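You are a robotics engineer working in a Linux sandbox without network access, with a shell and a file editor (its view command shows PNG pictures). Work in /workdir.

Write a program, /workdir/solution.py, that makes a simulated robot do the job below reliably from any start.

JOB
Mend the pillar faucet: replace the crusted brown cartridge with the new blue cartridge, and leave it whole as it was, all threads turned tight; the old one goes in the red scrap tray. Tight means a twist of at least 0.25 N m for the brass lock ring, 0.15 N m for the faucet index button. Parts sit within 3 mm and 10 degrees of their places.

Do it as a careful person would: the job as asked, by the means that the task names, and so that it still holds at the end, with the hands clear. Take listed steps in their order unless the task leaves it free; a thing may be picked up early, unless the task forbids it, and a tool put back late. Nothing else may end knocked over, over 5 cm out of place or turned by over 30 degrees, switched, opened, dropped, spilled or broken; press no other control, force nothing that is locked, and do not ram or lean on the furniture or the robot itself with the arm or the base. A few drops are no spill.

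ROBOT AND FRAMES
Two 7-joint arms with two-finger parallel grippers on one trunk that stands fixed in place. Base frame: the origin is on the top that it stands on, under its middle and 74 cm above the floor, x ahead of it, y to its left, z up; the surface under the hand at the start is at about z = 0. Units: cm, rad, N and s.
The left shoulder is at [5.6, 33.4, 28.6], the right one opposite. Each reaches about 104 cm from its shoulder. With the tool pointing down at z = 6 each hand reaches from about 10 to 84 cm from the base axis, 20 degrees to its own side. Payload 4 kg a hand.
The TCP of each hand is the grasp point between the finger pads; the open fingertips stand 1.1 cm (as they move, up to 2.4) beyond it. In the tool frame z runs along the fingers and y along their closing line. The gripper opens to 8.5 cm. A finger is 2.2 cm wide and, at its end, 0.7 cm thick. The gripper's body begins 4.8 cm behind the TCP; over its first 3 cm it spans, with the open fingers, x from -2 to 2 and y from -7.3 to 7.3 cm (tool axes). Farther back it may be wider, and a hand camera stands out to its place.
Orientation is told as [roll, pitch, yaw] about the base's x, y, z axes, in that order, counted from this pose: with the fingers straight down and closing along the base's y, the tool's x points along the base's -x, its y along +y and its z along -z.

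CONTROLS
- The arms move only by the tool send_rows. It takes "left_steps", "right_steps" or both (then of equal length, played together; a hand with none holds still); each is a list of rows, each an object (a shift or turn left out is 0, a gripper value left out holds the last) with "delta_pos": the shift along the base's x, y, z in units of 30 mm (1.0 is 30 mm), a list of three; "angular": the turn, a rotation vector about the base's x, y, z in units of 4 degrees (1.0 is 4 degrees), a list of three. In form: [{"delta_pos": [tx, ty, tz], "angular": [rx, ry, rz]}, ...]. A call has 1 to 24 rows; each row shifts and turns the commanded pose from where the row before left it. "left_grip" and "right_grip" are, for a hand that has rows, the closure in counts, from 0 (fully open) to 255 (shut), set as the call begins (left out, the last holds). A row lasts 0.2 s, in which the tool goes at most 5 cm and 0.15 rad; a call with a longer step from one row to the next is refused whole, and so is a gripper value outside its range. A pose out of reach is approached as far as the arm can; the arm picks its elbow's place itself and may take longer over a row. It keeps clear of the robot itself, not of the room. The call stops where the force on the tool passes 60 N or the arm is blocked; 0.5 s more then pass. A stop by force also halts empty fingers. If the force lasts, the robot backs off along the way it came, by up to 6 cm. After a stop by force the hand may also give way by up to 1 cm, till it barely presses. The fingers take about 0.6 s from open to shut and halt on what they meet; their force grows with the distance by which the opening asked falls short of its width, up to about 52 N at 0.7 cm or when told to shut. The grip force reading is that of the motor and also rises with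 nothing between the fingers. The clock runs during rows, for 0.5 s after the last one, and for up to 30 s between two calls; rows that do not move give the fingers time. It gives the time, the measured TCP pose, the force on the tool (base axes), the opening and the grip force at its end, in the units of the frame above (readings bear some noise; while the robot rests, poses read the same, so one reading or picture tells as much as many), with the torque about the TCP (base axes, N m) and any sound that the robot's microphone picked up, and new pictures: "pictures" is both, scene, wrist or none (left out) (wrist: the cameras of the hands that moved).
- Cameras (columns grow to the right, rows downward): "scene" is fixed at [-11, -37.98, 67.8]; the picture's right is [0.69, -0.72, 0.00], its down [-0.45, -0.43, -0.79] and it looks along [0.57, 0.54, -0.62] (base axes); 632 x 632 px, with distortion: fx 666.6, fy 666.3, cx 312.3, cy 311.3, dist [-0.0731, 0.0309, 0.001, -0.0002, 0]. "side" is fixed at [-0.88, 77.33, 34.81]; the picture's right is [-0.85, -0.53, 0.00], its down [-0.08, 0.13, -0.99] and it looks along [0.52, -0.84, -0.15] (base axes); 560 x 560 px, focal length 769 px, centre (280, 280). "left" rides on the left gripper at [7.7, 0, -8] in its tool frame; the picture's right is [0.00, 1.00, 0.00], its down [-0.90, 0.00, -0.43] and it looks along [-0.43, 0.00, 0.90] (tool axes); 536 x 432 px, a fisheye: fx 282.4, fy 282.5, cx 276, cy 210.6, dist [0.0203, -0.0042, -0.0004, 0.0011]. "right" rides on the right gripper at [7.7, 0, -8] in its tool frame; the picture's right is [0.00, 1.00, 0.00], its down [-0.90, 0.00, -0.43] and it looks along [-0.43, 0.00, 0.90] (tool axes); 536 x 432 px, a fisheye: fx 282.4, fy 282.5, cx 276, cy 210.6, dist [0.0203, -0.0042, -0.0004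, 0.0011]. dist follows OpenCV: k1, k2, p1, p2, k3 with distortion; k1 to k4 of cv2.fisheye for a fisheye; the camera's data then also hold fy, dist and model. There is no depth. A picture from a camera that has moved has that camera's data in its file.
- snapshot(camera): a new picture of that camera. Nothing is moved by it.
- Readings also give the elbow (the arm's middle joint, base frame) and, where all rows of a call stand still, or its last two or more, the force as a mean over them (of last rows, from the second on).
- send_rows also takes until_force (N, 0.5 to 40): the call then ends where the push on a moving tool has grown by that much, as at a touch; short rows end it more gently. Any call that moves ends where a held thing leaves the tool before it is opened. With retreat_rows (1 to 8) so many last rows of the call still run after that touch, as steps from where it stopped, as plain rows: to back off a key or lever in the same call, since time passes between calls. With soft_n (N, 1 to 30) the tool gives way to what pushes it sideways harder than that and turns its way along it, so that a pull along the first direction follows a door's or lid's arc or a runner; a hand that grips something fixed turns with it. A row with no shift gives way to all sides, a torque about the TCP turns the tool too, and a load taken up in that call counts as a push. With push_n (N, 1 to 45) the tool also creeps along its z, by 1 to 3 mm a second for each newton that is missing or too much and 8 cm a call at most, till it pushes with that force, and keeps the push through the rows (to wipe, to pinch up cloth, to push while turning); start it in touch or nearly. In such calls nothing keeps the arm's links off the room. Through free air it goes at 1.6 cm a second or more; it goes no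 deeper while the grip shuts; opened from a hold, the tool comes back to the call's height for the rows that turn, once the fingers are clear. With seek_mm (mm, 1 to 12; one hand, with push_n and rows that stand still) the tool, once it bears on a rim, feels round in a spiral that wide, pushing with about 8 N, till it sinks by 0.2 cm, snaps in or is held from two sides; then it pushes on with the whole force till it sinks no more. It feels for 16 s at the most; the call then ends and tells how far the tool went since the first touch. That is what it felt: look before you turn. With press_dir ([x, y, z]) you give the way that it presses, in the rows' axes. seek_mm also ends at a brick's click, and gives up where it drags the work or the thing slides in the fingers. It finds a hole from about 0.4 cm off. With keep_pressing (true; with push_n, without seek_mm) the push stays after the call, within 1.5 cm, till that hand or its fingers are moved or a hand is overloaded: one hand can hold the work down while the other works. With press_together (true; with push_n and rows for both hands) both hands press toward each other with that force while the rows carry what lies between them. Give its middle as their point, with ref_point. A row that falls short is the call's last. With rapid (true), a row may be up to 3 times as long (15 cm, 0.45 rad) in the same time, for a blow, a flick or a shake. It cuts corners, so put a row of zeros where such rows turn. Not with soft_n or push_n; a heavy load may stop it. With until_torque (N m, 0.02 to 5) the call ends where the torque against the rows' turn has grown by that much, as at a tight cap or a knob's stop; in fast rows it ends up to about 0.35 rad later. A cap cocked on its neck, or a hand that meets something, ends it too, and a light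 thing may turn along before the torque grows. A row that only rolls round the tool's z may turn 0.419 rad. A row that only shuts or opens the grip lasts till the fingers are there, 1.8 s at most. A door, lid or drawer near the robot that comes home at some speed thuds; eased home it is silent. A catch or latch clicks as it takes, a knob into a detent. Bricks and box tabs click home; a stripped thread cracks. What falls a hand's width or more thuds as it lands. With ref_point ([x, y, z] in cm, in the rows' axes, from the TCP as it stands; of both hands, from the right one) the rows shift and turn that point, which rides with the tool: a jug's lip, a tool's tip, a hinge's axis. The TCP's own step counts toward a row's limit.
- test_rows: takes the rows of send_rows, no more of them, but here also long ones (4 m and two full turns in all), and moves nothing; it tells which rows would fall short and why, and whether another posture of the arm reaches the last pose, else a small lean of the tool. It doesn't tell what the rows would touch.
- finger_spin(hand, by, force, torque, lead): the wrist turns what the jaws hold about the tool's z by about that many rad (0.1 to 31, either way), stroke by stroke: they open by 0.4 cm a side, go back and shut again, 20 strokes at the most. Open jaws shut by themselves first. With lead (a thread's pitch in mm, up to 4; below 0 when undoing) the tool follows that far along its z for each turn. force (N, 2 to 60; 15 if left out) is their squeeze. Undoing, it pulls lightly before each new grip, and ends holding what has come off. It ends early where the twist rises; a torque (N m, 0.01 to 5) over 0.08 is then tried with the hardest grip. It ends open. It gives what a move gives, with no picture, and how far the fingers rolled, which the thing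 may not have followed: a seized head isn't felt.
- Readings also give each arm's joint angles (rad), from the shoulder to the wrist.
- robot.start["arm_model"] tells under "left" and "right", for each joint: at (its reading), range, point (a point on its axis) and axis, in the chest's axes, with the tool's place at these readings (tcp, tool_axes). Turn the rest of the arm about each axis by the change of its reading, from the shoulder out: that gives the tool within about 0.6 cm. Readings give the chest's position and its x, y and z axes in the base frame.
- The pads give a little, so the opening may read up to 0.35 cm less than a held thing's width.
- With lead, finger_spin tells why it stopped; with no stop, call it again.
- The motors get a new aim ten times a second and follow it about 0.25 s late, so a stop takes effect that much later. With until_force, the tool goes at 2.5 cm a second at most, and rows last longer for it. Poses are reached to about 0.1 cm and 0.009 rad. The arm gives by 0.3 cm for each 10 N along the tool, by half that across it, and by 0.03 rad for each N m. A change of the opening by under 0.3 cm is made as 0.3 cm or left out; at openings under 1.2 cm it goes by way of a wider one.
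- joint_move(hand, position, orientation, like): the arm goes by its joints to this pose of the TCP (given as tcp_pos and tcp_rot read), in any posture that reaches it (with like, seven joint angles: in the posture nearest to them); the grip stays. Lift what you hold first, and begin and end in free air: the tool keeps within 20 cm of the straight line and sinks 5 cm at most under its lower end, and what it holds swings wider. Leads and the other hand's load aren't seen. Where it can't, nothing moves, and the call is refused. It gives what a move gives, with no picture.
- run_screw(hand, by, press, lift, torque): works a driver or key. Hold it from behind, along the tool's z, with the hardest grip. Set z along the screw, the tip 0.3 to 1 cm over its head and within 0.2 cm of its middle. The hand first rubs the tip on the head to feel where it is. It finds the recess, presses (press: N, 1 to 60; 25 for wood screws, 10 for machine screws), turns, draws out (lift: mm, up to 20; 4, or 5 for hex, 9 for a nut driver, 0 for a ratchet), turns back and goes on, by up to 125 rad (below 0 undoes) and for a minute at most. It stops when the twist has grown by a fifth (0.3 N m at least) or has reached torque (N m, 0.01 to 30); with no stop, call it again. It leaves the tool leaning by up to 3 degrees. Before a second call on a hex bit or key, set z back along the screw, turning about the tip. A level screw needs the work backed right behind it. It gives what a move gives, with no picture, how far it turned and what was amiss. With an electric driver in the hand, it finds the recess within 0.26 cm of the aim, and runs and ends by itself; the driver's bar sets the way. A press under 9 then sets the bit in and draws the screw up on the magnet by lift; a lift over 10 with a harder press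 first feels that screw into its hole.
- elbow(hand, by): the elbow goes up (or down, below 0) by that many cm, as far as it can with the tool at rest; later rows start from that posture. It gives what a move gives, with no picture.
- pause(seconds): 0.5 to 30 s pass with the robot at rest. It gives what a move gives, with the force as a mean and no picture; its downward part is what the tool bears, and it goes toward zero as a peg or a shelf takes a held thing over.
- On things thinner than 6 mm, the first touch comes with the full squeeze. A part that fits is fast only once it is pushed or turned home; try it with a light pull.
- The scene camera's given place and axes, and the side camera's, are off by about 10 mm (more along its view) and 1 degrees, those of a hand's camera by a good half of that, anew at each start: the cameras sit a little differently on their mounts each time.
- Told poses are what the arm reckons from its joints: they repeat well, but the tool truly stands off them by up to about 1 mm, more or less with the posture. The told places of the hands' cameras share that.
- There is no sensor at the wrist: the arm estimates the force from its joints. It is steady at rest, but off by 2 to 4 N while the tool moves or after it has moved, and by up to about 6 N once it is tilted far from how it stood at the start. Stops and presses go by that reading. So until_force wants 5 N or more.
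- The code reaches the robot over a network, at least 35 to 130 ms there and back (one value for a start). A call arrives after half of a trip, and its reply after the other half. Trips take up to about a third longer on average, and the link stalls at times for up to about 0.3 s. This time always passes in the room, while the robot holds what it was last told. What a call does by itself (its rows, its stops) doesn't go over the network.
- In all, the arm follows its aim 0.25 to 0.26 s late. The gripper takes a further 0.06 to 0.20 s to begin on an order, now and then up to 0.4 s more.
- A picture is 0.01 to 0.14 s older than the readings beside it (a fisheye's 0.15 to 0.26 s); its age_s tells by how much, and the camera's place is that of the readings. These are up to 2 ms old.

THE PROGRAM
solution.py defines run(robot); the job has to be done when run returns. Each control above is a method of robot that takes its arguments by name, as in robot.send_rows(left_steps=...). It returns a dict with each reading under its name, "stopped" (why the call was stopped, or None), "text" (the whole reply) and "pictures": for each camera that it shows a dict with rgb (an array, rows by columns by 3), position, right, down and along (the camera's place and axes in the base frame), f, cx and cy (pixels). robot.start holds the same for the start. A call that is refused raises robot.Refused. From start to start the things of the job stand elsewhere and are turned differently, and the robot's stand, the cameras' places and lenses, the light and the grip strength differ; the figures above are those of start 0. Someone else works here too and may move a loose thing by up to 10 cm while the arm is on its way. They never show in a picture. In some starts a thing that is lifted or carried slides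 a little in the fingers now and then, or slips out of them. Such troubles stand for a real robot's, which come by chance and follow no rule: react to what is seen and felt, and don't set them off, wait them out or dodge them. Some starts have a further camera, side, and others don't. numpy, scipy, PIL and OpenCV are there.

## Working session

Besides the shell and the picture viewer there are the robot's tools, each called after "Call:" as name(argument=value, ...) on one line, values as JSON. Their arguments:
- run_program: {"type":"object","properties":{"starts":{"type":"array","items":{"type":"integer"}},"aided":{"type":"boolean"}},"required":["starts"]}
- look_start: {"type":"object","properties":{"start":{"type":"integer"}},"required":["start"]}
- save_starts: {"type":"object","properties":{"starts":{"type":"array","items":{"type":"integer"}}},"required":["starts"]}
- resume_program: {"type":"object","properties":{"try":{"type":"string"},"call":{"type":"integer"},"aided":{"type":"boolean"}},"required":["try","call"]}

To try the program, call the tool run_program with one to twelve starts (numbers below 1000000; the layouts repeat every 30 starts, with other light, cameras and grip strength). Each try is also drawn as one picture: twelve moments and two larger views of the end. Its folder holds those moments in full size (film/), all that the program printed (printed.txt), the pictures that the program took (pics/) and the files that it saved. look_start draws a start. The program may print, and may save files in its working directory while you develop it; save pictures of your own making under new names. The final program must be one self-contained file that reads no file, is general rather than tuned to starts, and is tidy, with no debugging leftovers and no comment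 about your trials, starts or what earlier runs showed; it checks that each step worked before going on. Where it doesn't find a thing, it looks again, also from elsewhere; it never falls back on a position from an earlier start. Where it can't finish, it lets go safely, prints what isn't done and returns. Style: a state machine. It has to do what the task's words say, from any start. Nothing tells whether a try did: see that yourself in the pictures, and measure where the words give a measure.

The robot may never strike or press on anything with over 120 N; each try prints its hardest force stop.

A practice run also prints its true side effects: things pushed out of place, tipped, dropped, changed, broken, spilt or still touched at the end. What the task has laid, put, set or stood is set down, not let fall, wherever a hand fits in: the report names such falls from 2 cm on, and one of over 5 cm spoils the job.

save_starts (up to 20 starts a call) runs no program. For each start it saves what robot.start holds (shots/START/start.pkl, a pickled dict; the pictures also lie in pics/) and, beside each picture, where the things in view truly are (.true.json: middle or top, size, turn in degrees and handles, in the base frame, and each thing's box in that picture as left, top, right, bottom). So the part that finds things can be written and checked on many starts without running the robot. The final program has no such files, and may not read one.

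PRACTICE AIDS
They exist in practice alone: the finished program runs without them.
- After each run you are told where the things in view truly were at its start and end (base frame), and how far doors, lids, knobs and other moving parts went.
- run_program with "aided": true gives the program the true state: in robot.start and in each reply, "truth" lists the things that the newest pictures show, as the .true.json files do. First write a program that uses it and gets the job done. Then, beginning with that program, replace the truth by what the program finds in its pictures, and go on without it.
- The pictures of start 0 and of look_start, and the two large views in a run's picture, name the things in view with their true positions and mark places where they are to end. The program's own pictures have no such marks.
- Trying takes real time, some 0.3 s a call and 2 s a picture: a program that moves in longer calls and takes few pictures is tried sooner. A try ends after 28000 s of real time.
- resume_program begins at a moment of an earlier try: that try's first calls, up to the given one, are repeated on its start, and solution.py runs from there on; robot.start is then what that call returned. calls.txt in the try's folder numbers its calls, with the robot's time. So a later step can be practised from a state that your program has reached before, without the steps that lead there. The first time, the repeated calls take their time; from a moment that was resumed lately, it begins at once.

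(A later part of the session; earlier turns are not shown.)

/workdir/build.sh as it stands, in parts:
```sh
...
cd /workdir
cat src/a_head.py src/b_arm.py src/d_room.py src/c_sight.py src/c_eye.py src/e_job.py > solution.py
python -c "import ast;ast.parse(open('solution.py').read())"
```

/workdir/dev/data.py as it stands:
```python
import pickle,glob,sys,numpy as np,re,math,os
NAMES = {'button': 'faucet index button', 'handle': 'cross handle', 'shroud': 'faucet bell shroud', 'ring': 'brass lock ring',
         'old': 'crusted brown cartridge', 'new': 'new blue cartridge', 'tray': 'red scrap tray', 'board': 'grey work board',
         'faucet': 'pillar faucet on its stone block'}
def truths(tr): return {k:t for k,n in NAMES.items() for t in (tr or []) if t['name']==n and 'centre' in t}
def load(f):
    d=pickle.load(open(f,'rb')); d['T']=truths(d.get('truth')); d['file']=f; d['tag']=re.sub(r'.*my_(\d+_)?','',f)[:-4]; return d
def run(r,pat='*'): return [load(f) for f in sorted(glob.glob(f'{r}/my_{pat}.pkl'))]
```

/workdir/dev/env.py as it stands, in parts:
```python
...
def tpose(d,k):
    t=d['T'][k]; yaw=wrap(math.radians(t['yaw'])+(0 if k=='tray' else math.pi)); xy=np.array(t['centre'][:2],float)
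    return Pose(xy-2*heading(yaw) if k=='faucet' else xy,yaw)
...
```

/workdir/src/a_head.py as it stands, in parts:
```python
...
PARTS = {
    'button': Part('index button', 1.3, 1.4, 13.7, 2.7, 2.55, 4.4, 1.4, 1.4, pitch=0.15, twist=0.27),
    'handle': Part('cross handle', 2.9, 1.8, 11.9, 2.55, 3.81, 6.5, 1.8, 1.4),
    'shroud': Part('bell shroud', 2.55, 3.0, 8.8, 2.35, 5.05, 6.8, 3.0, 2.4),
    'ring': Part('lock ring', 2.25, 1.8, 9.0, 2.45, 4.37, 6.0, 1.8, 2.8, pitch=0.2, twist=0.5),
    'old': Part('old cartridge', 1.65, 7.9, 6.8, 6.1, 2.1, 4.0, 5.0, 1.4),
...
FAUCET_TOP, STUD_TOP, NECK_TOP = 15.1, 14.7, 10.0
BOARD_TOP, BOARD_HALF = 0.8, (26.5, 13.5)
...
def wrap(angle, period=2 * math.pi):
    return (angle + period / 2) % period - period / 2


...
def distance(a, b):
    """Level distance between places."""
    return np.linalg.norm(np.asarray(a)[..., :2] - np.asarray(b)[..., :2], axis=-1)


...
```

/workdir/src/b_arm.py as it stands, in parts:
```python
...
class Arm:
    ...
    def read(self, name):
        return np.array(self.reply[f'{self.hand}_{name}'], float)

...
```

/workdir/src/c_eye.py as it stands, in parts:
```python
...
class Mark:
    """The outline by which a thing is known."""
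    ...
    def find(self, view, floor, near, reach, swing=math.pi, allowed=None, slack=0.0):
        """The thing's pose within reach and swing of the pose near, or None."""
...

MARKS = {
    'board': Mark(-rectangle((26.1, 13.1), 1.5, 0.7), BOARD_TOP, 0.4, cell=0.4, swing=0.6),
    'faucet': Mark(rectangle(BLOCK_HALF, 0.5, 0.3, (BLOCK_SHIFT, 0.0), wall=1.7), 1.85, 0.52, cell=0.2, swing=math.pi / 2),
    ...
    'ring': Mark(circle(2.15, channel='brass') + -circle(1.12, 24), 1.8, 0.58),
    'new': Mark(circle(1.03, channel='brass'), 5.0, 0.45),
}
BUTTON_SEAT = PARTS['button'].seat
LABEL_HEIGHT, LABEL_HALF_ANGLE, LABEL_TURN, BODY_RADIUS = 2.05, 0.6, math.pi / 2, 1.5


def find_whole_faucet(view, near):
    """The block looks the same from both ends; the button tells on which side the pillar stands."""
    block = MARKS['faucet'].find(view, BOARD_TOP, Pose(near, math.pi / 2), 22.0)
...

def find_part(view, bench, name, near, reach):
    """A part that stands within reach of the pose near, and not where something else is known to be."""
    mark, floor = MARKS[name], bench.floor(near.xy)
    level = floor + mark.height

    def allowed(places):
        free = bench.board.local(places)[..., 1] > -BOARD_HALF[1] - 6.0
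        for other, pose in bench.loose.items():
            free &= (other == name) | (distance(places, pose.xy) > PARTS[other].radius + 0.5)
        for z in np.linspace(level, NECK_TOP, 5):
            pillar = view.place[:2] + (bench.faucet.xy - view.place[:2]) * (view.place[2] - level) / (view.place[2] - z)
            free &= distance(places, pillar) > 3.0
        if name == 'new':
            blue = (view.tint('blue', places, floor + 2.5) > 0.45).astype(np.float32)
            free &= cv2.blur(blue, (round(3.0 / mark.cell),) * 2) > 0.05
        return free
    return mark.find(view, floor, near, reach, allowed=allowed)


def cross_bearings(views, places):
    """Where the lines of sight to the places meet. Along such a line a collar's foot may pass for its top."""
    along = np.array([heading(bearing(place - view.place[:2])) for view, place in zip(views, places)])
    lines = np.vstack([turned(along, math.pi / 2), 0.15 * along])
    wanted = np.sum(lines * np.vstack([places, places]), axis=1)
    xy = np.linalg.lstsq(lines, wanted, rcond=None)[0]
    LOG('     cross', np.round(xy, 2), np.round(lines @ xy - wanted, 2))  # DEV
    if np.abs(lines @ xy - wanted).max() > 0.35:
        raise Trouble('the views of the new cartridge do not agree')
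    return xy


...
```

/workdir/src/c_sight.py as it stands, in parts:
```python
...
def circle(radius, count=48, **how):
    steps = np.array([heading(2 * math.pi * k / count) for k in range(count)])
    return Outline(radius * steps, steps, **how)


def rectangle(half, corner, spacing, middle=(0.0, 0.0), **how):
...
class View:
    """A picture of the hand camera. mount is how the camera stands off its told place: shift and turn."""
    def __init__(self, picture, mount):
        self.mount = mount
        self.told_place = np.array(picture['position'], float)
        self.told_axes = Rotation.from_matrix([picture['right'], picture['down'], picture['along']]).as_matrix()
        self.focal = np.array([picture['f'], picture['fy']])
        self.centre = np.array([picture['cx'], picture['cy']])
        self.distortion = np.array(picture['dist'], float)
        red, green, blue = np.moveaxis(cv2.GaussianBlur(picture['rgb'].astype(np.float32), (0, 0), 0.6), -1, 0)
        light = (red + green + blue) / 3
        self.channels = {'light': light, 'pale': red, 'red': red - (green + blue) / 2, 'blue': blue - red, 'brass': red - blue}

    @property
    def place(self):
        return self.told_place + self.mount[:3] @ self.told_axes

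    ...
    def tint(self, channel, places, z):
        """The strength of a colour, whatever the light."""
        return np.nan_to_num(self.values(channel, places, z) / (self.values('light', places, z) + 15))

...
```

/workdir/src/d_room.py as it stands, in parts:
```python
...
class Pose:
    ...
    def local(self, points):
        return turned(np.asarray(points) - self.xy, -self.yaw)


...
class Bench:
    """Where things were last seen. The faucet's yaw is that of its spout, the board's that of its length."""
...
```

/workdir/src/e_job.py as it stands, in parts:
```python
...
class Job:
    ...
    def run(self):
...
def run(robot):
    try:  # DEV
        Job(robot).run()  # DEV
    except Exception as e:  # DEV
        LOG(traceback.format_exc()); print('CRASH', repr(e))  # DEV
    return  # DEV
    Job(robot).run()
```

View /workdir/v/a.png

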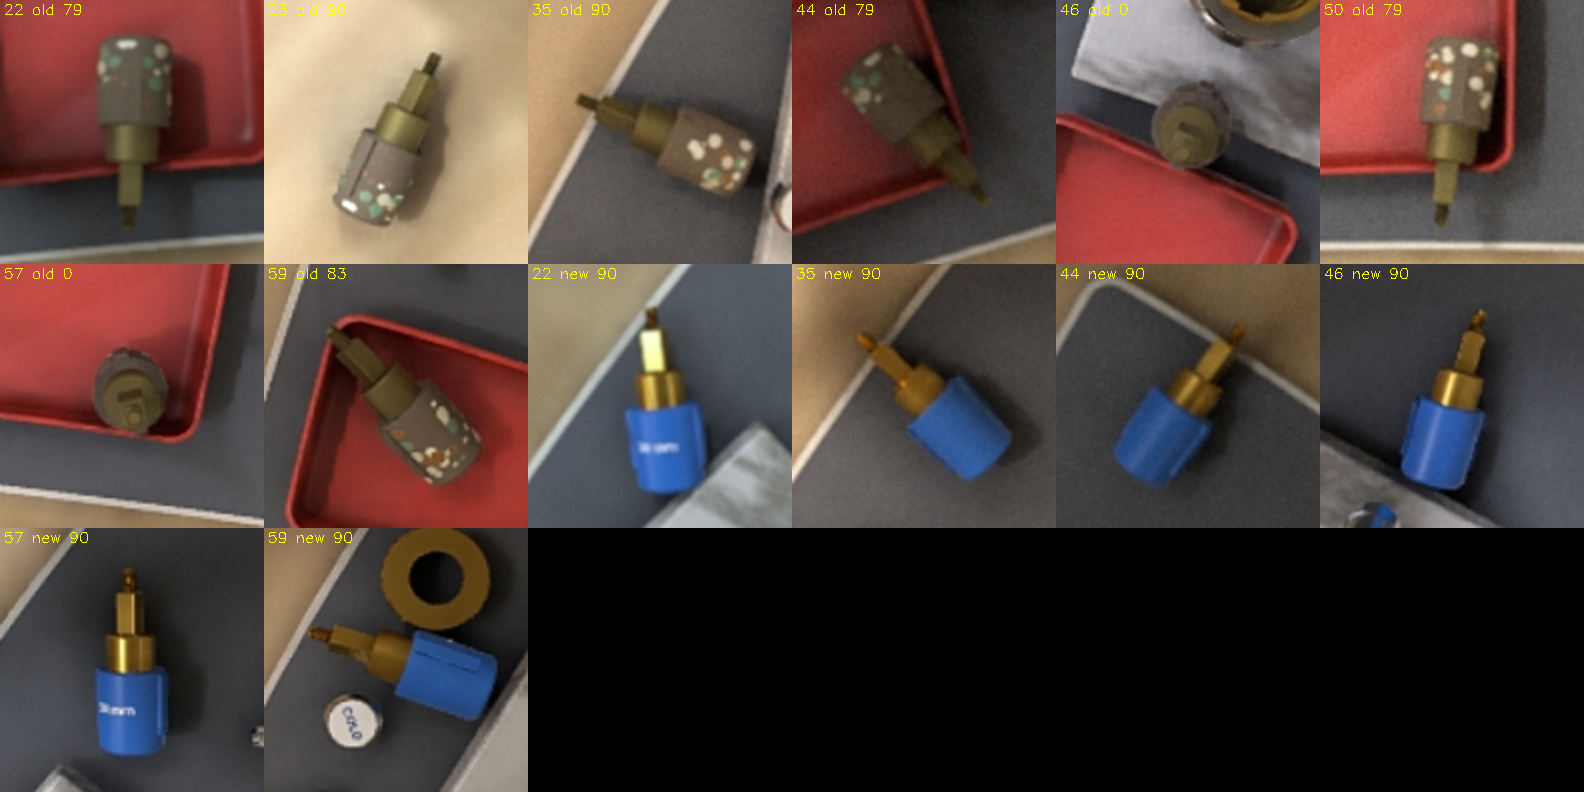

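```bash
cd /workdir && python - <<'E'
p='src/c_sight.py'; s=open(p).read()
s=s.replace('''        self.channels = {'light': light, 'pale': red, 'red': red - (green + blue) / 2, 'blue': blue - red, 'brass': red - blue}
''','''        self.channels = {'light': light, 'pale': red, 'red': red - (green + blue) / 2, 'blue': blue - red,
                         'brass': red - blue, 'olive': cv2.GaussianBlur(3 * green - 2 * red - blue, (0, 0), 0.8)}
''')
open(p,'w').write(s)
p='src/c_eye.py'; s=open(p).read()
s=s.replace('''MARKS = {
''','''def cartridge_top(foot, channel):
    """Collar and stem of a cartridge that lies along x with its foot at this x."""
    return (rectangle((0.75, 1.05), 0.15, 0.15, (foot + 4.25, 0.0), channel=channel)
            + rectangle((0.9, 0.47), 0.2, 0.2, (foot + 5.9, 0.0)))


MARKS = {
''')
s=s.replace('''    'new': Mark(circle(1.03, channel='brass'), 5.0, 0.45),
''','''    'new': Mark(circle(1.03, channel='brass'), 5.0, 0.45),
    'old': Mark(circle(1.03, channel='olive'), 5.0, 0.6),
    'fallen button': Mark(-circle(1.08), 1.4, 0.6),
    'fallen shroud': Mark(-circle(1.12), 0.2, 0.6),
    'fallen ring': Mark(-circle(1.12, channel='brass'), 0.2, 0.6),
    'fallen old': Mark(cartridge_top(-4.25, 'olive'), 1.5, 0.5, cell=0.15, swing=math.pi),
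    'fallen new': Mark(cartridge_top(-1.75, 'brass') + -rectangle((1.75, 1.5), 0.3, 0.2), 1.5, 0.5, cell=0.15, swing=math.pi),
''')
old=s[s.index("def find_part("):s.index("def cross_bearings")]
new='''def find_part(view, bench, look, near, reach, not_at=()):
    """A part that has this look within reach of the pose near, and not where something else is known to be."""
    name, mark, floor = look.split()[-1], MARKS[look], bench.floor(near.xy)
    level = floor + mark.height

    def allowed(places):
        free = bench.board.local(places)[..., 1] > -BOARD_HALF[1] - 6.0
        for other, pose in bench.loose.items():
            free &= (other == name) | (distance(places, pose.xy) > PARTS[other].radius + 0.5)
        for xy in not_at:
            free &= distance(places, xy) > 1.5
        for z in np.linspace(level, NECK_TOP, 5):
            pillar = view.place[:2] + (bench.faucet.xy - view.place[:2]) * (view.place[2] - level) / (view.place[2] - z)
            free &= distance(places, pillar) > 3.0
        if name == 'new':
            blue = (view.tint('blue', places, min(level, floor + 2.5)) > 0.45).astype(np.float32)
            free &= cv2.blur(blue, (round(3.0 / mark.cell),) * 2) > 0.05
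        return free
    return mark.find(view, floor, near, reach, allowed=allowed)


'''
s=s.replace(old,new)
open(p,'w').write(s)
E
cat > dev/t13.py <<'E'
from env import *
import env
L=[]; env.LOG=lambda *a: L.append(' '.join(map(str,a)))
for k in MARKS: object.__setattr__(MARKS[k],'least_fit',0.0)
def bench(d):
    b=Bench(); b.faucet=tpose(d,'faucet'); b.board=tpose(d,'board'); b.board.yaw=np.pi/2+wrap(b.board.yaw-np.pi/2,np.pi); b.tray=tpose(d,'tray')
    for k in PARTS:
        if k in d['T'] and distance(tpose(d,k).xy,b.faucet.xy)>2: b.loose[k]=tpose(d,k)
    return b
fit=lambda: float(L[-1].split('fit')[1][:5])
if __name__=='__main__':
  for k in sys.argv[1].split(','):
    for r in sorted(glob.glob('runs/024_*')):
        ds=run(r,'*_fell_'+k); es=run(r,'*_end')
        if len(ds)<2 or k not in ds[0]['T']: continue
        b=bench(es[0]); t=tpose(ds[0],k); o=f"{r[-2:]} {k} {ds[0]['T'][k]['tilt']:3d} fl{b.floor(t.xy)}"
        for look in ('fallen '+k,k):
            ps=[];fs=[]
            for d in ds: ps.append(find_part(View(d,d['mount']),b,look,t,3.0)); fs.append(fit())
            o+=f" | {look[:3]} {fs[0]:.2f} {fs[1]:.2f} d{distance(ps[0].xy,ps[1].xy):.2f} e{distance(ps[0].xy,t.xy):.1f}"
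        look='fallen '+k if ds[0]['T'][k]['tilt']>10 else k; o+=' | wide'
        for d in es[:4]:
            v=View(d,d['mount']); p=find_part(v,b,look,Pose(v.place[:2]),30.); o+=f" {fit():.2f}{'+' if distance(p.xy,t.xy)<3.2 else '-'}"
        print(o)
E
python dev/t13.py button,shroud,ring,old,new
```

```text
22 button   0 fl0.8 | fal 0.50 0.53 d0.20 e2.2 | but 0.90 0.89 d0.01 e0.0 | wide 0.86+ 0.89+ 0.84+ 0.85+
23 button   0 fl0.8 | fal 0.34 0.34 d0.08 e1.4 | but 0.90 0.89 d0.06 e0.1 | wide 0.84+ 0.87+ 0.84+ 0.88+
35 button   0 fl2.8 | fal 0.53 0.41 d2.06 e1.9 | but 0.84 0.86 d0.02 e0.0 | wide 0.79+ 0.82+ 0.79+ 0.82+
44 button 180 fl0.8 | fal 0.84 0.80 d0.02 e0.0 | but 0.23 0.22 d0.22 e2.5 | wide 0.62- 0.56- 0.57- 0.56-
46 button   0 fl0.0 | fal 0.39 0.40 d0.23 e1.8 | but 0.85 0.85 d0.05 e0.1 | wide 0.73+ 0.73+ 0.77+ 0.61-
50 button   0 fl0.8 | fal 0.32 0.39 d0.34 e3.5 | but 0.90 0.90 d0.03 e0.1 | wide 0.86+ 0.88+ 0.85+ 0.88+
57 button   0 fl0.8 | fal 0.36 0.32 d0.72 e2.2 | but 0.91 0.90 d0.06 e0.1 | wide 0.86+ 0.90+ 0.86+ 0.89+
59 button   0 fl0.8 | fal 0.29 0.32 d1.90 e1.9 | but 0.90 0.91 d0.05 e0.1 | wide 0.90+ 0.89+ 0.90+ 0.90+
22 shroud   0 fl0.8 | fal 0.89 0.91 d0.69 e0.4 | shr 0.90 0.91 d0.04 e0.1 | wide 0.80+ 0.82+ 0.55- 0.85+
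23 shroud   0 fl0.8 | fal 0.90 0.91 d0.56 e0.2 | shr 0.91 0.91 d0.03 e0.1 | wide 0.86+ 0.87+ 0.87+ 0.87+
35 shroud 180 fl0.8 | fal 0.84 0.86 d0.04 e0.1 | shr 0.67 0.71 d0.70 e0.4 | wide 0.57- 0.65- 0.76+ 0.78+
44 shroud   0 fl0.8 | fal 0.90 0.90 d0.74 e0.4 | shr 0.90 0.90 d0.09 e0.1 | wide 0.84+ 0.86+ 0.84+ 0.87+
46 shroud 180 fl0.0 | fal 0.83 0.83 d0.04 e0.1 | shr 0.70 0.71 d0.71 e0.5 | wide 0.57- 0.61- 0.62- 0.73+
50 shroud  90 fl0.0 | fal 0.41 0.54 d4.29 e3.5 | shr 0.45 0.53 d0.20 e3.5 | wide 0.52- 0.58- 0.55- 0.59-
57 shroud   0 fl0.8 | fal 0.91 0.90 d0.73 e0.4 | shr 0.92 0.92 d0.08 e0.1 | wide 0.88+ 0.85+ 0.89+ 0.61-
59 shroud   0 fl0.8 | fal 0.90 0.90 d0.61 e0.3 | shr 0.91 0.92 d0.13 e0.1 | wide 0.82+ 0.87+ 0.87+ 0.86+
22 ring 180 fl2.8 | fal 0.85 0.86 d0.09 e0.1 | rin 0.82 0.79 d0.04 e0.1 | wide 0.79+ 0.81+ 0.69- 0.79+
23 ring   0 fl0.8 | fal 0.92 0.92 d0.24 e0.1 | rin 0.89 0.89 d0.12 e0.1 | wide 0.84+ 0.87+ 0.36- 0.84+
35 ring   0 fl0.8 | fal 0.92 0.92 d0.34 e0.2 | rin 0.89 0.89 d0.08 e0.1 | wide 0.85+ 0.87+ 0.82+ 0.85+
44 ring   0 fl0.8 | fal 0.91 0.90 d0.41 e0.2 | rin 0.89 0.89 d0.03 e0.1 | wide 0.81+ 0.85+ 0.28- 0.81+
46 ring 180 fl0.8 | fal 0.89 0.89 d0.01 e0.0 | rin 0.84 0.83 d0.06 e0.1 | wide 0.85+ 0.87+ 0.83+ 0.86+
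50 ring 180 fl0.8 | fal 0.89 0.89 d0.02 e0.1 | rin 0.86 0.85 d0.04 e0.1 | wide 0.87+ 0.59- 0.87+ 0.85+
57 ring   0 fl2.8 | fal 0.90 0.91 d0.48 e0.2 | rin 0.88 0.88 d0.06 e0.1 | wide 0.82+ 0.86+ 0.67+ 0.85+
59 ring   0 fl0.8 | fal 0.93 0.93 d0.29 e0.2 | rin 0.90 0.90 d0.16 e0.1 | wide 0.87+ 0.35- 0.89+ 0.88+
22 old  79 fl1.2 | fal 0.57 0.55 d0.48 e0.6 | old 0.58 0.60 d0.61 e0.2 | wide 0.49- 0.54- 0.30- 0.45-
23 old  90 fl0.0 | fal 0.46 0.46 d0.15 e0.3 | old 0.40 0.37 d0.54 e0.8 | wide 0.52- 0.53- 0.52- 0.52-
35 old  90 fl0.8 | fal 0.31 0.30 d0.30 e0.8 | old 0.29 0.29 d0.40 e0.7 | wide 0.56- 0.53- 0.46- 0.54-
44 old  79 fl1.2 | fal 0.60 0.58 d0.44 e0.4 | old 0.65 0.63 d0.77 e0.4 | wide 0.42- 0.48+ 0.38- 0.45-
46 old   0 fl2.8 | fal 0.43 0.41 d3.18 e0.4 | old 0.68 0.61 d0.18 e0.3 | wide 0.53+ 0.61- 0.62+ 0.62+
50 old  79 fl1.2 | fal 0.57 0.53 d0.44 e0.5 | old 0.58 0.60 d0.74 e0.2 | wide 0.52- 0.55+ 0.52- 0.50-
57 old   0 fl1.2 | fal 0.53 0.50 d2.07 e1.6 | old 0.78 0.79 d0.09 e0.1 | wide 0.64+ 0.65+ 0.57- 0.63-
59 old  83 fl1.2 | fal 0.59 0.58 d0.11 e0.5 | old 0.60 0.62 d0.86 e0.9 | wide 0.53+ 0.58+ 0.54- 0.57+
22 new  90 fl0.8 | fal 0.74 0.76 d0.30 e2.3 | new 0.76 0.66 d0.72 e0.8 | wide 0.75+ 0.19+ 0.71+ 0.73+
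23 new   0 fl0.8 | fal 0.44 0.44 d0.52 e0.3 | new 0.92 0.91 d0.08 e0.1 | wide 0.79+ -0.00- 0.89+ 0.71+
35 new  90 fl0.8 | fal 0.77 0.78 d0.23 e2.1 | new 0.73 0.68 d0.71 e0.8 | wide 0.76+ -0.00- 0.76+ 0.72+
44 new  90 fl0.8 | fal 0.77 0.77 d0.17 e2.3 | new 0.74 0.72 d0.73 e0.8 | wide 0.70+ 0.65+ 0.74+ 0.72+
46 new  90 fl0.8 | fal 0.79 0.80 d0.22 e2.2 | new 0.70 0.69 d0.77 e0.9 | wide 0.73+ 0.52+ 0.78+ 0.75+
50 new   0 fl2.8 | fal 0.40 0.39 d3.68 e2.2 | new 0.92 0.92 d0.04 e0.1 | wide 0.90+ 0.32+ 0.84+ 0.84+
57 new  90 fl0.8 | fal 0.79 0.79 d0.25 e2.2 | new 0.75 0.71 d0.98 e1.0 | wide 0.76+ -0.00- 0.78+ 0.74+
59 new  90 fl0.8 | fal 0.77 0.79 d0.12 e2.1 | new 0.70 0.64 d0.88 e0.8 | wide 0.77+ 0.45+ 0.78+ 0.77+
```

```bash
cd /workdir && ls && wc -l src/*.py && cat build.sh && cat src/a_head.py src/b_arm.py
```

```text
build.sh
dev
pics
runs
shots
solution.py
src
src_aided
start0
tabl.py
v
   89 src/a_head.py
  215 src/b_arm.py
  161 src/c_eye.py
  149 src/c_sight.py
  108 src/d_room.py
  502 src/e_job.py
 1224 total
#!/bin/sh
cd /workdir
cat src/a_head.py src/b_arm.py src/d_room.py src/c_sight.py src/c_eye.py src/e_job.py > solution.py
python -c "import ast;ast.parse(open('solution.py').read())"
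"""Replaces the cartridge of a pillar faucet with the right arm and its hand camera.

Units are cm, rad, N and N m in the base frame. The hand works with its fingers down;
"yaw" is its turn about the vertical, at which the camera sits on the side yaw + pi.
"""
import math
from dataclasses import dataclass
from enum import Enum, auto

import cv2
import numpy as np
from scipy.optimize import least_squares
from scipy.spatial.transform import Rotation
import pickle, traceback  # DEV


def LOG(*a):  # DEV
    with open('my_log.txt', 'a') as f: print(*a, file=f)  # DEV


@dataclass(frozen=True)
class Part:
    label: str
    radius: float       # of its outline
    height: float
    seat: float         # height of its foot in the whole faucet
    hold: float         # TCP over its foot while it is held
    width: float        # between the fingers while it is held
    opening: float      # of the fingers on their way to it
    face: float         # height over its foot of the face on which the fingertips feel and press it
    straddle: float     # opening of the fingers for that
    pitch: float = 0.0  # of its thread
    twist: float = 0.0  # to which it is tightened


PARTS = {
    'button': Part('index button', 1.3, 1.4, 13.7, 2.7, 2.55, 4.4, 1.4, 1.4, pitch=0.15, twist=0.27),
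    'handle': Part('cross handle', 2.9, 1.8, 11.9, 2.55, 3.81, 6.5, 1.8, 1.4),
    'shroud': Part('bell shroud', 2.55, 3.0, 8.8, 2.35, 5.05, 6.8, 3.0, 2.4),
    'ring': Part('lock ring', 2.25, 1.8, 9.0, 2.45, 4.37, 6.0, 1.8, 2.8, pitch=0.2, twist=0.5),
    'old': Part('old cartridge', 1.65, 7.9, 6.8, 6.1, 2.1, 4.0, 5.0, 1.4),
    'new': Part('new cartridge', 1.65, 7.9, 6.8, 7.5, 0.88, 3.0, 5.0, 1.4),
}
THREAD_TURNS = 4
FAUCET_TOP, STUD_TOP, NECK_TOP = 15.1, 14.7, 10.0
BOARD_TOP, BOARD_HALF = 0.8, (26.5, 13.5)
BLOCK_TOP, BLOCK_HALF, BLOCK_SHIFT = 2.8, (8.5, 6.2), 2.0
TRAY_FLOOR, TRAY_RIM, TRAY_HALF = 1.2, 3.2, (5.0, 6.5)
TRAVEL_HEIGHT = 19.5


class Trouble(Exception):
    """A step did not go as it should."""


class Dropped(Trouble):
    """The held part has left the fingers."""


class OutOfReach(Trouble):
    def __init__(self, xy, yaw):
        super().__init__('a place is out of reach')
        self.place = xy, yaw


def wrap(angle, period=2 * math.pi):
    return (angle + period / 2) % period - period / 2


def heading(angle):
    return np.array([math.cos(angle), math.sin(angle)])


def bearing(vector):
    return math.atan2(vector[1], vector[0])


def distance(a, b):
    """Level distance between places."""
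    return np.linalg.norm(np.asarray(a)[..., :2] - np.asarray(b)[..., :2], axis=-1)


def turned(points, angle):
    """Points (x, y) turned about the origin."""
    return np.asarray(points) @ np.array([heading(angle), heading(angle + math.pi / 2)])


def at(xy, z):
    return np.array([xy[0], xy[1], z], float)


# ---------------------------------------------------------------------------- arm

TOOL_DOWN = np.diag([-1.0, 1.0, -1.0])
UP = np.array([0.0, 0.0, 1.0])
STILL = (np.zeros(3), np.zeros(3))
UPRIGHT = np.zeros(3)
SHOULDERS = {'right': np.array([6.0, -33.0, 28.6]), 'left': np.array([6.0, 33.0, 28.6])}
SHOULDER_TO_WRIST, WRIST_TO_TCP, TCP_TO_TIPS = 71.5, 31.0, 2.36
LEAST_REACH = 27.0
FINGER_HALF_WIDTH = 1.1
YAW_RANGE = 2.5


def tool_axes(yaw, lean=UPRIGHT):
    """Axes of a tool that is turned by yaw and then tipped by the rotation vector lean."""
    return (Rotation.from_rotvec(lean) * Rotation.from_euler('z', yaw)).as_matrix() @ TOOL_DOWN


def turn_between(axes_from, axes_to):
    return Rotation.from_matrix(axes_to @ axes_from.T).as_rotvec()


def free_yaw(xy):
    """The yaw at which the right arm's last joint is in the middle of its range."""
    return bearing(np.asarray(xy)[:2] - SHOULDERS['right'][:2]) - math.pi


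def within_range(xy, yaws):
    """Those of the yaws that the right hand can take at this place, as it counts them."""
    middle = free_yaw(xy)
    return [middle + wrap(yaw - middle) for yaw in yaws if abs(wrap(yaw - middle)) < YAW_RANGE]


def lean_to_reach(xy):
    """The right hand stands upright, unless the place is so far that its wrist has to stay nearer."""
    shoulder = SHOULDERS['right']
    for angle in np.arange(0.0, 0.6, 0.1):
        if math.hypot(distance(xy, shoulder) - WRIST_TO_TCP * math.sin(angle),
                      TRAVEL_HEIGHT + WRIST_TO_TCP * math.cos(angle) - shoulder[2]) < SHOULDER_TO_WRIST:
            return angle * at(heading(free_yaw(xy) + math.pi / 2), 0.0)
    raise Trouble('a place is out of reach')


class Arm:
    """One arm. Rows count from the commanded pose, so it keeps track of that: aim and aim_axes."""

    def __init__(self, robot, hand):
        self.robot, self.hand, self.reply = robot, hand, robot.start
        self.sounds = ''
        self.held_width = None
        self.yaw, self.lean = 0.0, UPRIGHT
        self.aim_at_measured()

    def read(self, name):
        return np.array(self.reply[f'{self.hand}_{name}'], float)

    @property
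    def pos(self):
        return self.read('tcp_pos')

    @property
    def axes(self):
        return Rotation.from_euler('xyz', self.read('tcp_rot')).as_matrix() @ TOOL_DOWN

    @property
    def width(self):
        return float(self.read('gripper_width'))

    @property
    def holding(self):
        return self.held_width is not None

    @property
    def push(self):
        """Force with which the tool presses down."""
        return self.read('contact_force')[2]

    @property
    def twist(self):
        """Torque with which the tool turns clockwise, seen from above."""
        return self.read('ft_torque')[2]

    def aim_at_measured(self, roll=0.0):
        """Takes over the measured pose; roll is about how far the last joint has turned meanwhile."""
        self.aim, self.aim_axes = self.pos, self.axes
        axis = np.cross(UP, -self.aim_axes[:, 2])
        sine = np.linalg.norm(axis)
        lean = axis * (math.asin(min(sine, 1.0)) / sine if sine > 1e-9 else 1.0)
        if np.linalg.norm(lean - self.lean) > 0.03:
            self.lean = lean if np.linalg.norm(lean) > 0.03 else UPRIGHT
        level = Rotation.from_rotvec(-self.lean).as_matrix() @ self.aim_axes
        self.yaw += roll + wrap(bearing(-level[:2, 0]) - self.yaw - roll)

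    def call(self, control, **arguments):
        """Runs a control; true if the arm got where it was sent."""
        last_joint = self.read('joint angles')[6]
        try:
            self.reply = getattr(self.robot, control)(**arguments)
        except self.robot.Refused as refusal:
            raise Trouble(f'a move was refused: {refusal}') from None
        self.log(control)  # DEV
        text, stopped = self.reply['text'], self.reply['stopped'] or ''
        self.sounds += ' '.join(line for line in text.split('\n') if line.startswith('heard'))
        lost = self.holding and ('left the tool' in stopped or self.width < self.held_width - 0.45)
        short = bool(stopped) or (control == 'send_rows' and 'out of reach' in text)
        if lost or (short and "on the row's line" not in stopped):
            self.aim_at_measured(self.read('joint angles')[6] - last_joint)
        if lost:
            self.held_width = None
            raise Dropped('the part slipped out of the fingers')
        return not short

    def log(self, control):  # DEV
        r = self.reply; h = self.hand  # DEV
        LOG(f"[{r['time']:.1f}] {h[0]} {getattr(self, 'note', '') or control}: p={r[h+'_tcp_pos']} rot={r[h+'_tcp_rot']} F={r[h+'_contact_force']} Tz={r[h+'_ft_torque'][2]} w={r[h+'_gripper_width']} gf={r[h+'_grip_force']} j7={r[h+'_joint angles'][6]} e={np.round(r[h+'_elbow']).astype(int).tolist()}".replace(', ', ' '))  # DEV
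        self.note = ''  # DEV
        for l in r['text'].split('\n'):  # DEV
            if not l.startswith(('left_', 'right_', 'time', 'chest')) and 'joints allow' not in l and control != 'elbow': LOG('     |', l[:150])  # DEV

    def play(self, rows, opening=None, **options):
        """Plays rows of (shift, turn); true if all of them ran to their end."""
        if opening is not None:
            options[f'{self.hand}_grip'] = int(round(np.clip(255 - opening / 8.5 * 252, 0, 255)))
            self.held_width = None
        for first in range(0, len(rows), 24):
            some = rows[first:first + 24]
            options[f'{self.hand}_steps'] = [{'delta_pos': (shift / 3).tolist(), 'angular': (turn / math.radians(4)).tolist()}
                                             for shift, turn in some]
            self.note = f"n={len(some)} d={np.round(sum(p[0] for p in some), 2).tolist()} w={sum(p[1] for p in some)[2]:.2f} o={opening}"  # DEV
            if not self.call('send_rows', **options):
                if "on the row's line" in (self.reply['stopped'] or ''):
                    along = some[0][0] / (np.linalg.norm(some[0][0]) + 1e-9)
                    self.aim = self.aim + along * np.dot(self.pos - self.aim, along)
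                return False
            for shift, turn in some:
                self.aim = self.aim + shift
                self.aim_axes = Rotation.from_rotvec(turn).as_matrix() @ self.aim_axes
        return True

    def move(self, target=None, yaw=None, lean=None, step=4.0, rest=0, **options):
        """Goes in a straight line; what is left out stays as it is commanded. True if it got there."""
        target = self.aim if target is None else np.asarray(target, float)
        yaw = self.yaw if yaw is None else yaw
        lean = self.lean if lean is None else lean
        for _ in range(3):
            if self.play(self.rows_to(target, yaw, lean, step) + [STILL] * rest, **options):
                self.yaw, self.lean = yaw, lean
                return True
            if 'left the tool' not in (self.reply['stopped'] or ''):
                break
        return False

    def rows_to(self, target, yaw, lean, step):
        shift, roll = target - self.aim, yaw - self.yaw
        tip = np.linalg.norm(lean - self.lean) + np.linalg.norm(turn_between(self.aim_axes, tool_axes(self.yaw, self.lean)))
        only_roll = np.linalg.norm(shift[:2]) + tip + np.linalg.norm(lean) < 1e-6 and abs(shift[2]) < 0.035 * abs(roll)
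        count = max(1, math.ceil(np.linalg.norm(shift) / step - 1e-6), math.ceil((abs(roll) + tip) / (0.41 if only_roll else 0.14)))
        poses = [self.aim_axes] + [tool_axes(self.yaw + roll * k / count, self.lean + (lean - self.lean) * k / count)
                                   for k in range(1, count + 1)]
        return [(shift / count, turn_between(a, b)) for a, b in zip(poses, poses[1:])]

    def rise(self, by, **options):
        return self.move(self.aim + by * UP, **options)

    def rest(self):
        self.play([STILL] * 3)

    def set_fingers(self, opening):
        self.play([STILL], opening)

    def seize(self, width, tolerance=0.3):
        """Shuts the fingers; true if they then hold something of this width."""
        self.set_fingers(0.0)
        if abs(self.width - width) <= tolerance:
            self.held_width = self.width
        return self.holding

    def touch_down(self, lowest, force=6.0, step=0.2):
        """Goes down until it touches; false if nothing was met above the height lowest."""
        return not self.move(at(self.aim, lowest), step=step, until_force=force)

    def settle(self, target):
        """Takes out what is left between the measured pose and the commanded one at the target."""
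        for _ in range(2):
            miss = target - self.pos
            askew = np.linalg.norm(turn_between(self.axes, self.aim_axes)) > 0.007
            if np.linalg.norm(miss[:2]) < 0.08 and abs(miss[2]) < 0.15 and not askew:
                return
            if askew:
                self.aim_axes = self.axes
            self.move(self.aim + miss * (0.7 if np.linalg.norm(miss) < 0.25 else 1.0), rest=1)
        if np.linalg.norm(target - self.pos) > 0.35:
            raise Trouble('the hand does not get to its place')

    def reach(self, target, yaw=None, lean=None, opening=None):
        """Goes to a pose through free air and ends with the elbow up."""
        yaw = self.yaw if yaw is None else yaw
        lean = self.lean if lean is None else lean
        for _ in range(4):
            arrived = self.move(target, yaw, lean, opening=opening)
            if not arrived and self.reply['stopped']:
                raise Trouble(self.reply['stopped'])
            side = heading(free_yaw(self.pos) + math.pi / 2)
            if abs(np.dot(self.read('elbow')[:2] - SHOULDERS[self.hand][:2], side)) > 6.0:
                self.call('elbow', hand=self.hand, by=40)
            if arrived:
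                return
        raise OutOfReach(np.array(target[:2]), yaw)

    def take_posture(self, target, yaw, joints):
        self.call('joint_move', hand=self.hand, position=list(target), orientation=[0.0, 0.0, yaw], like=list(joints))
        self.yaw = yaw
        self.aim_at_measured()
```

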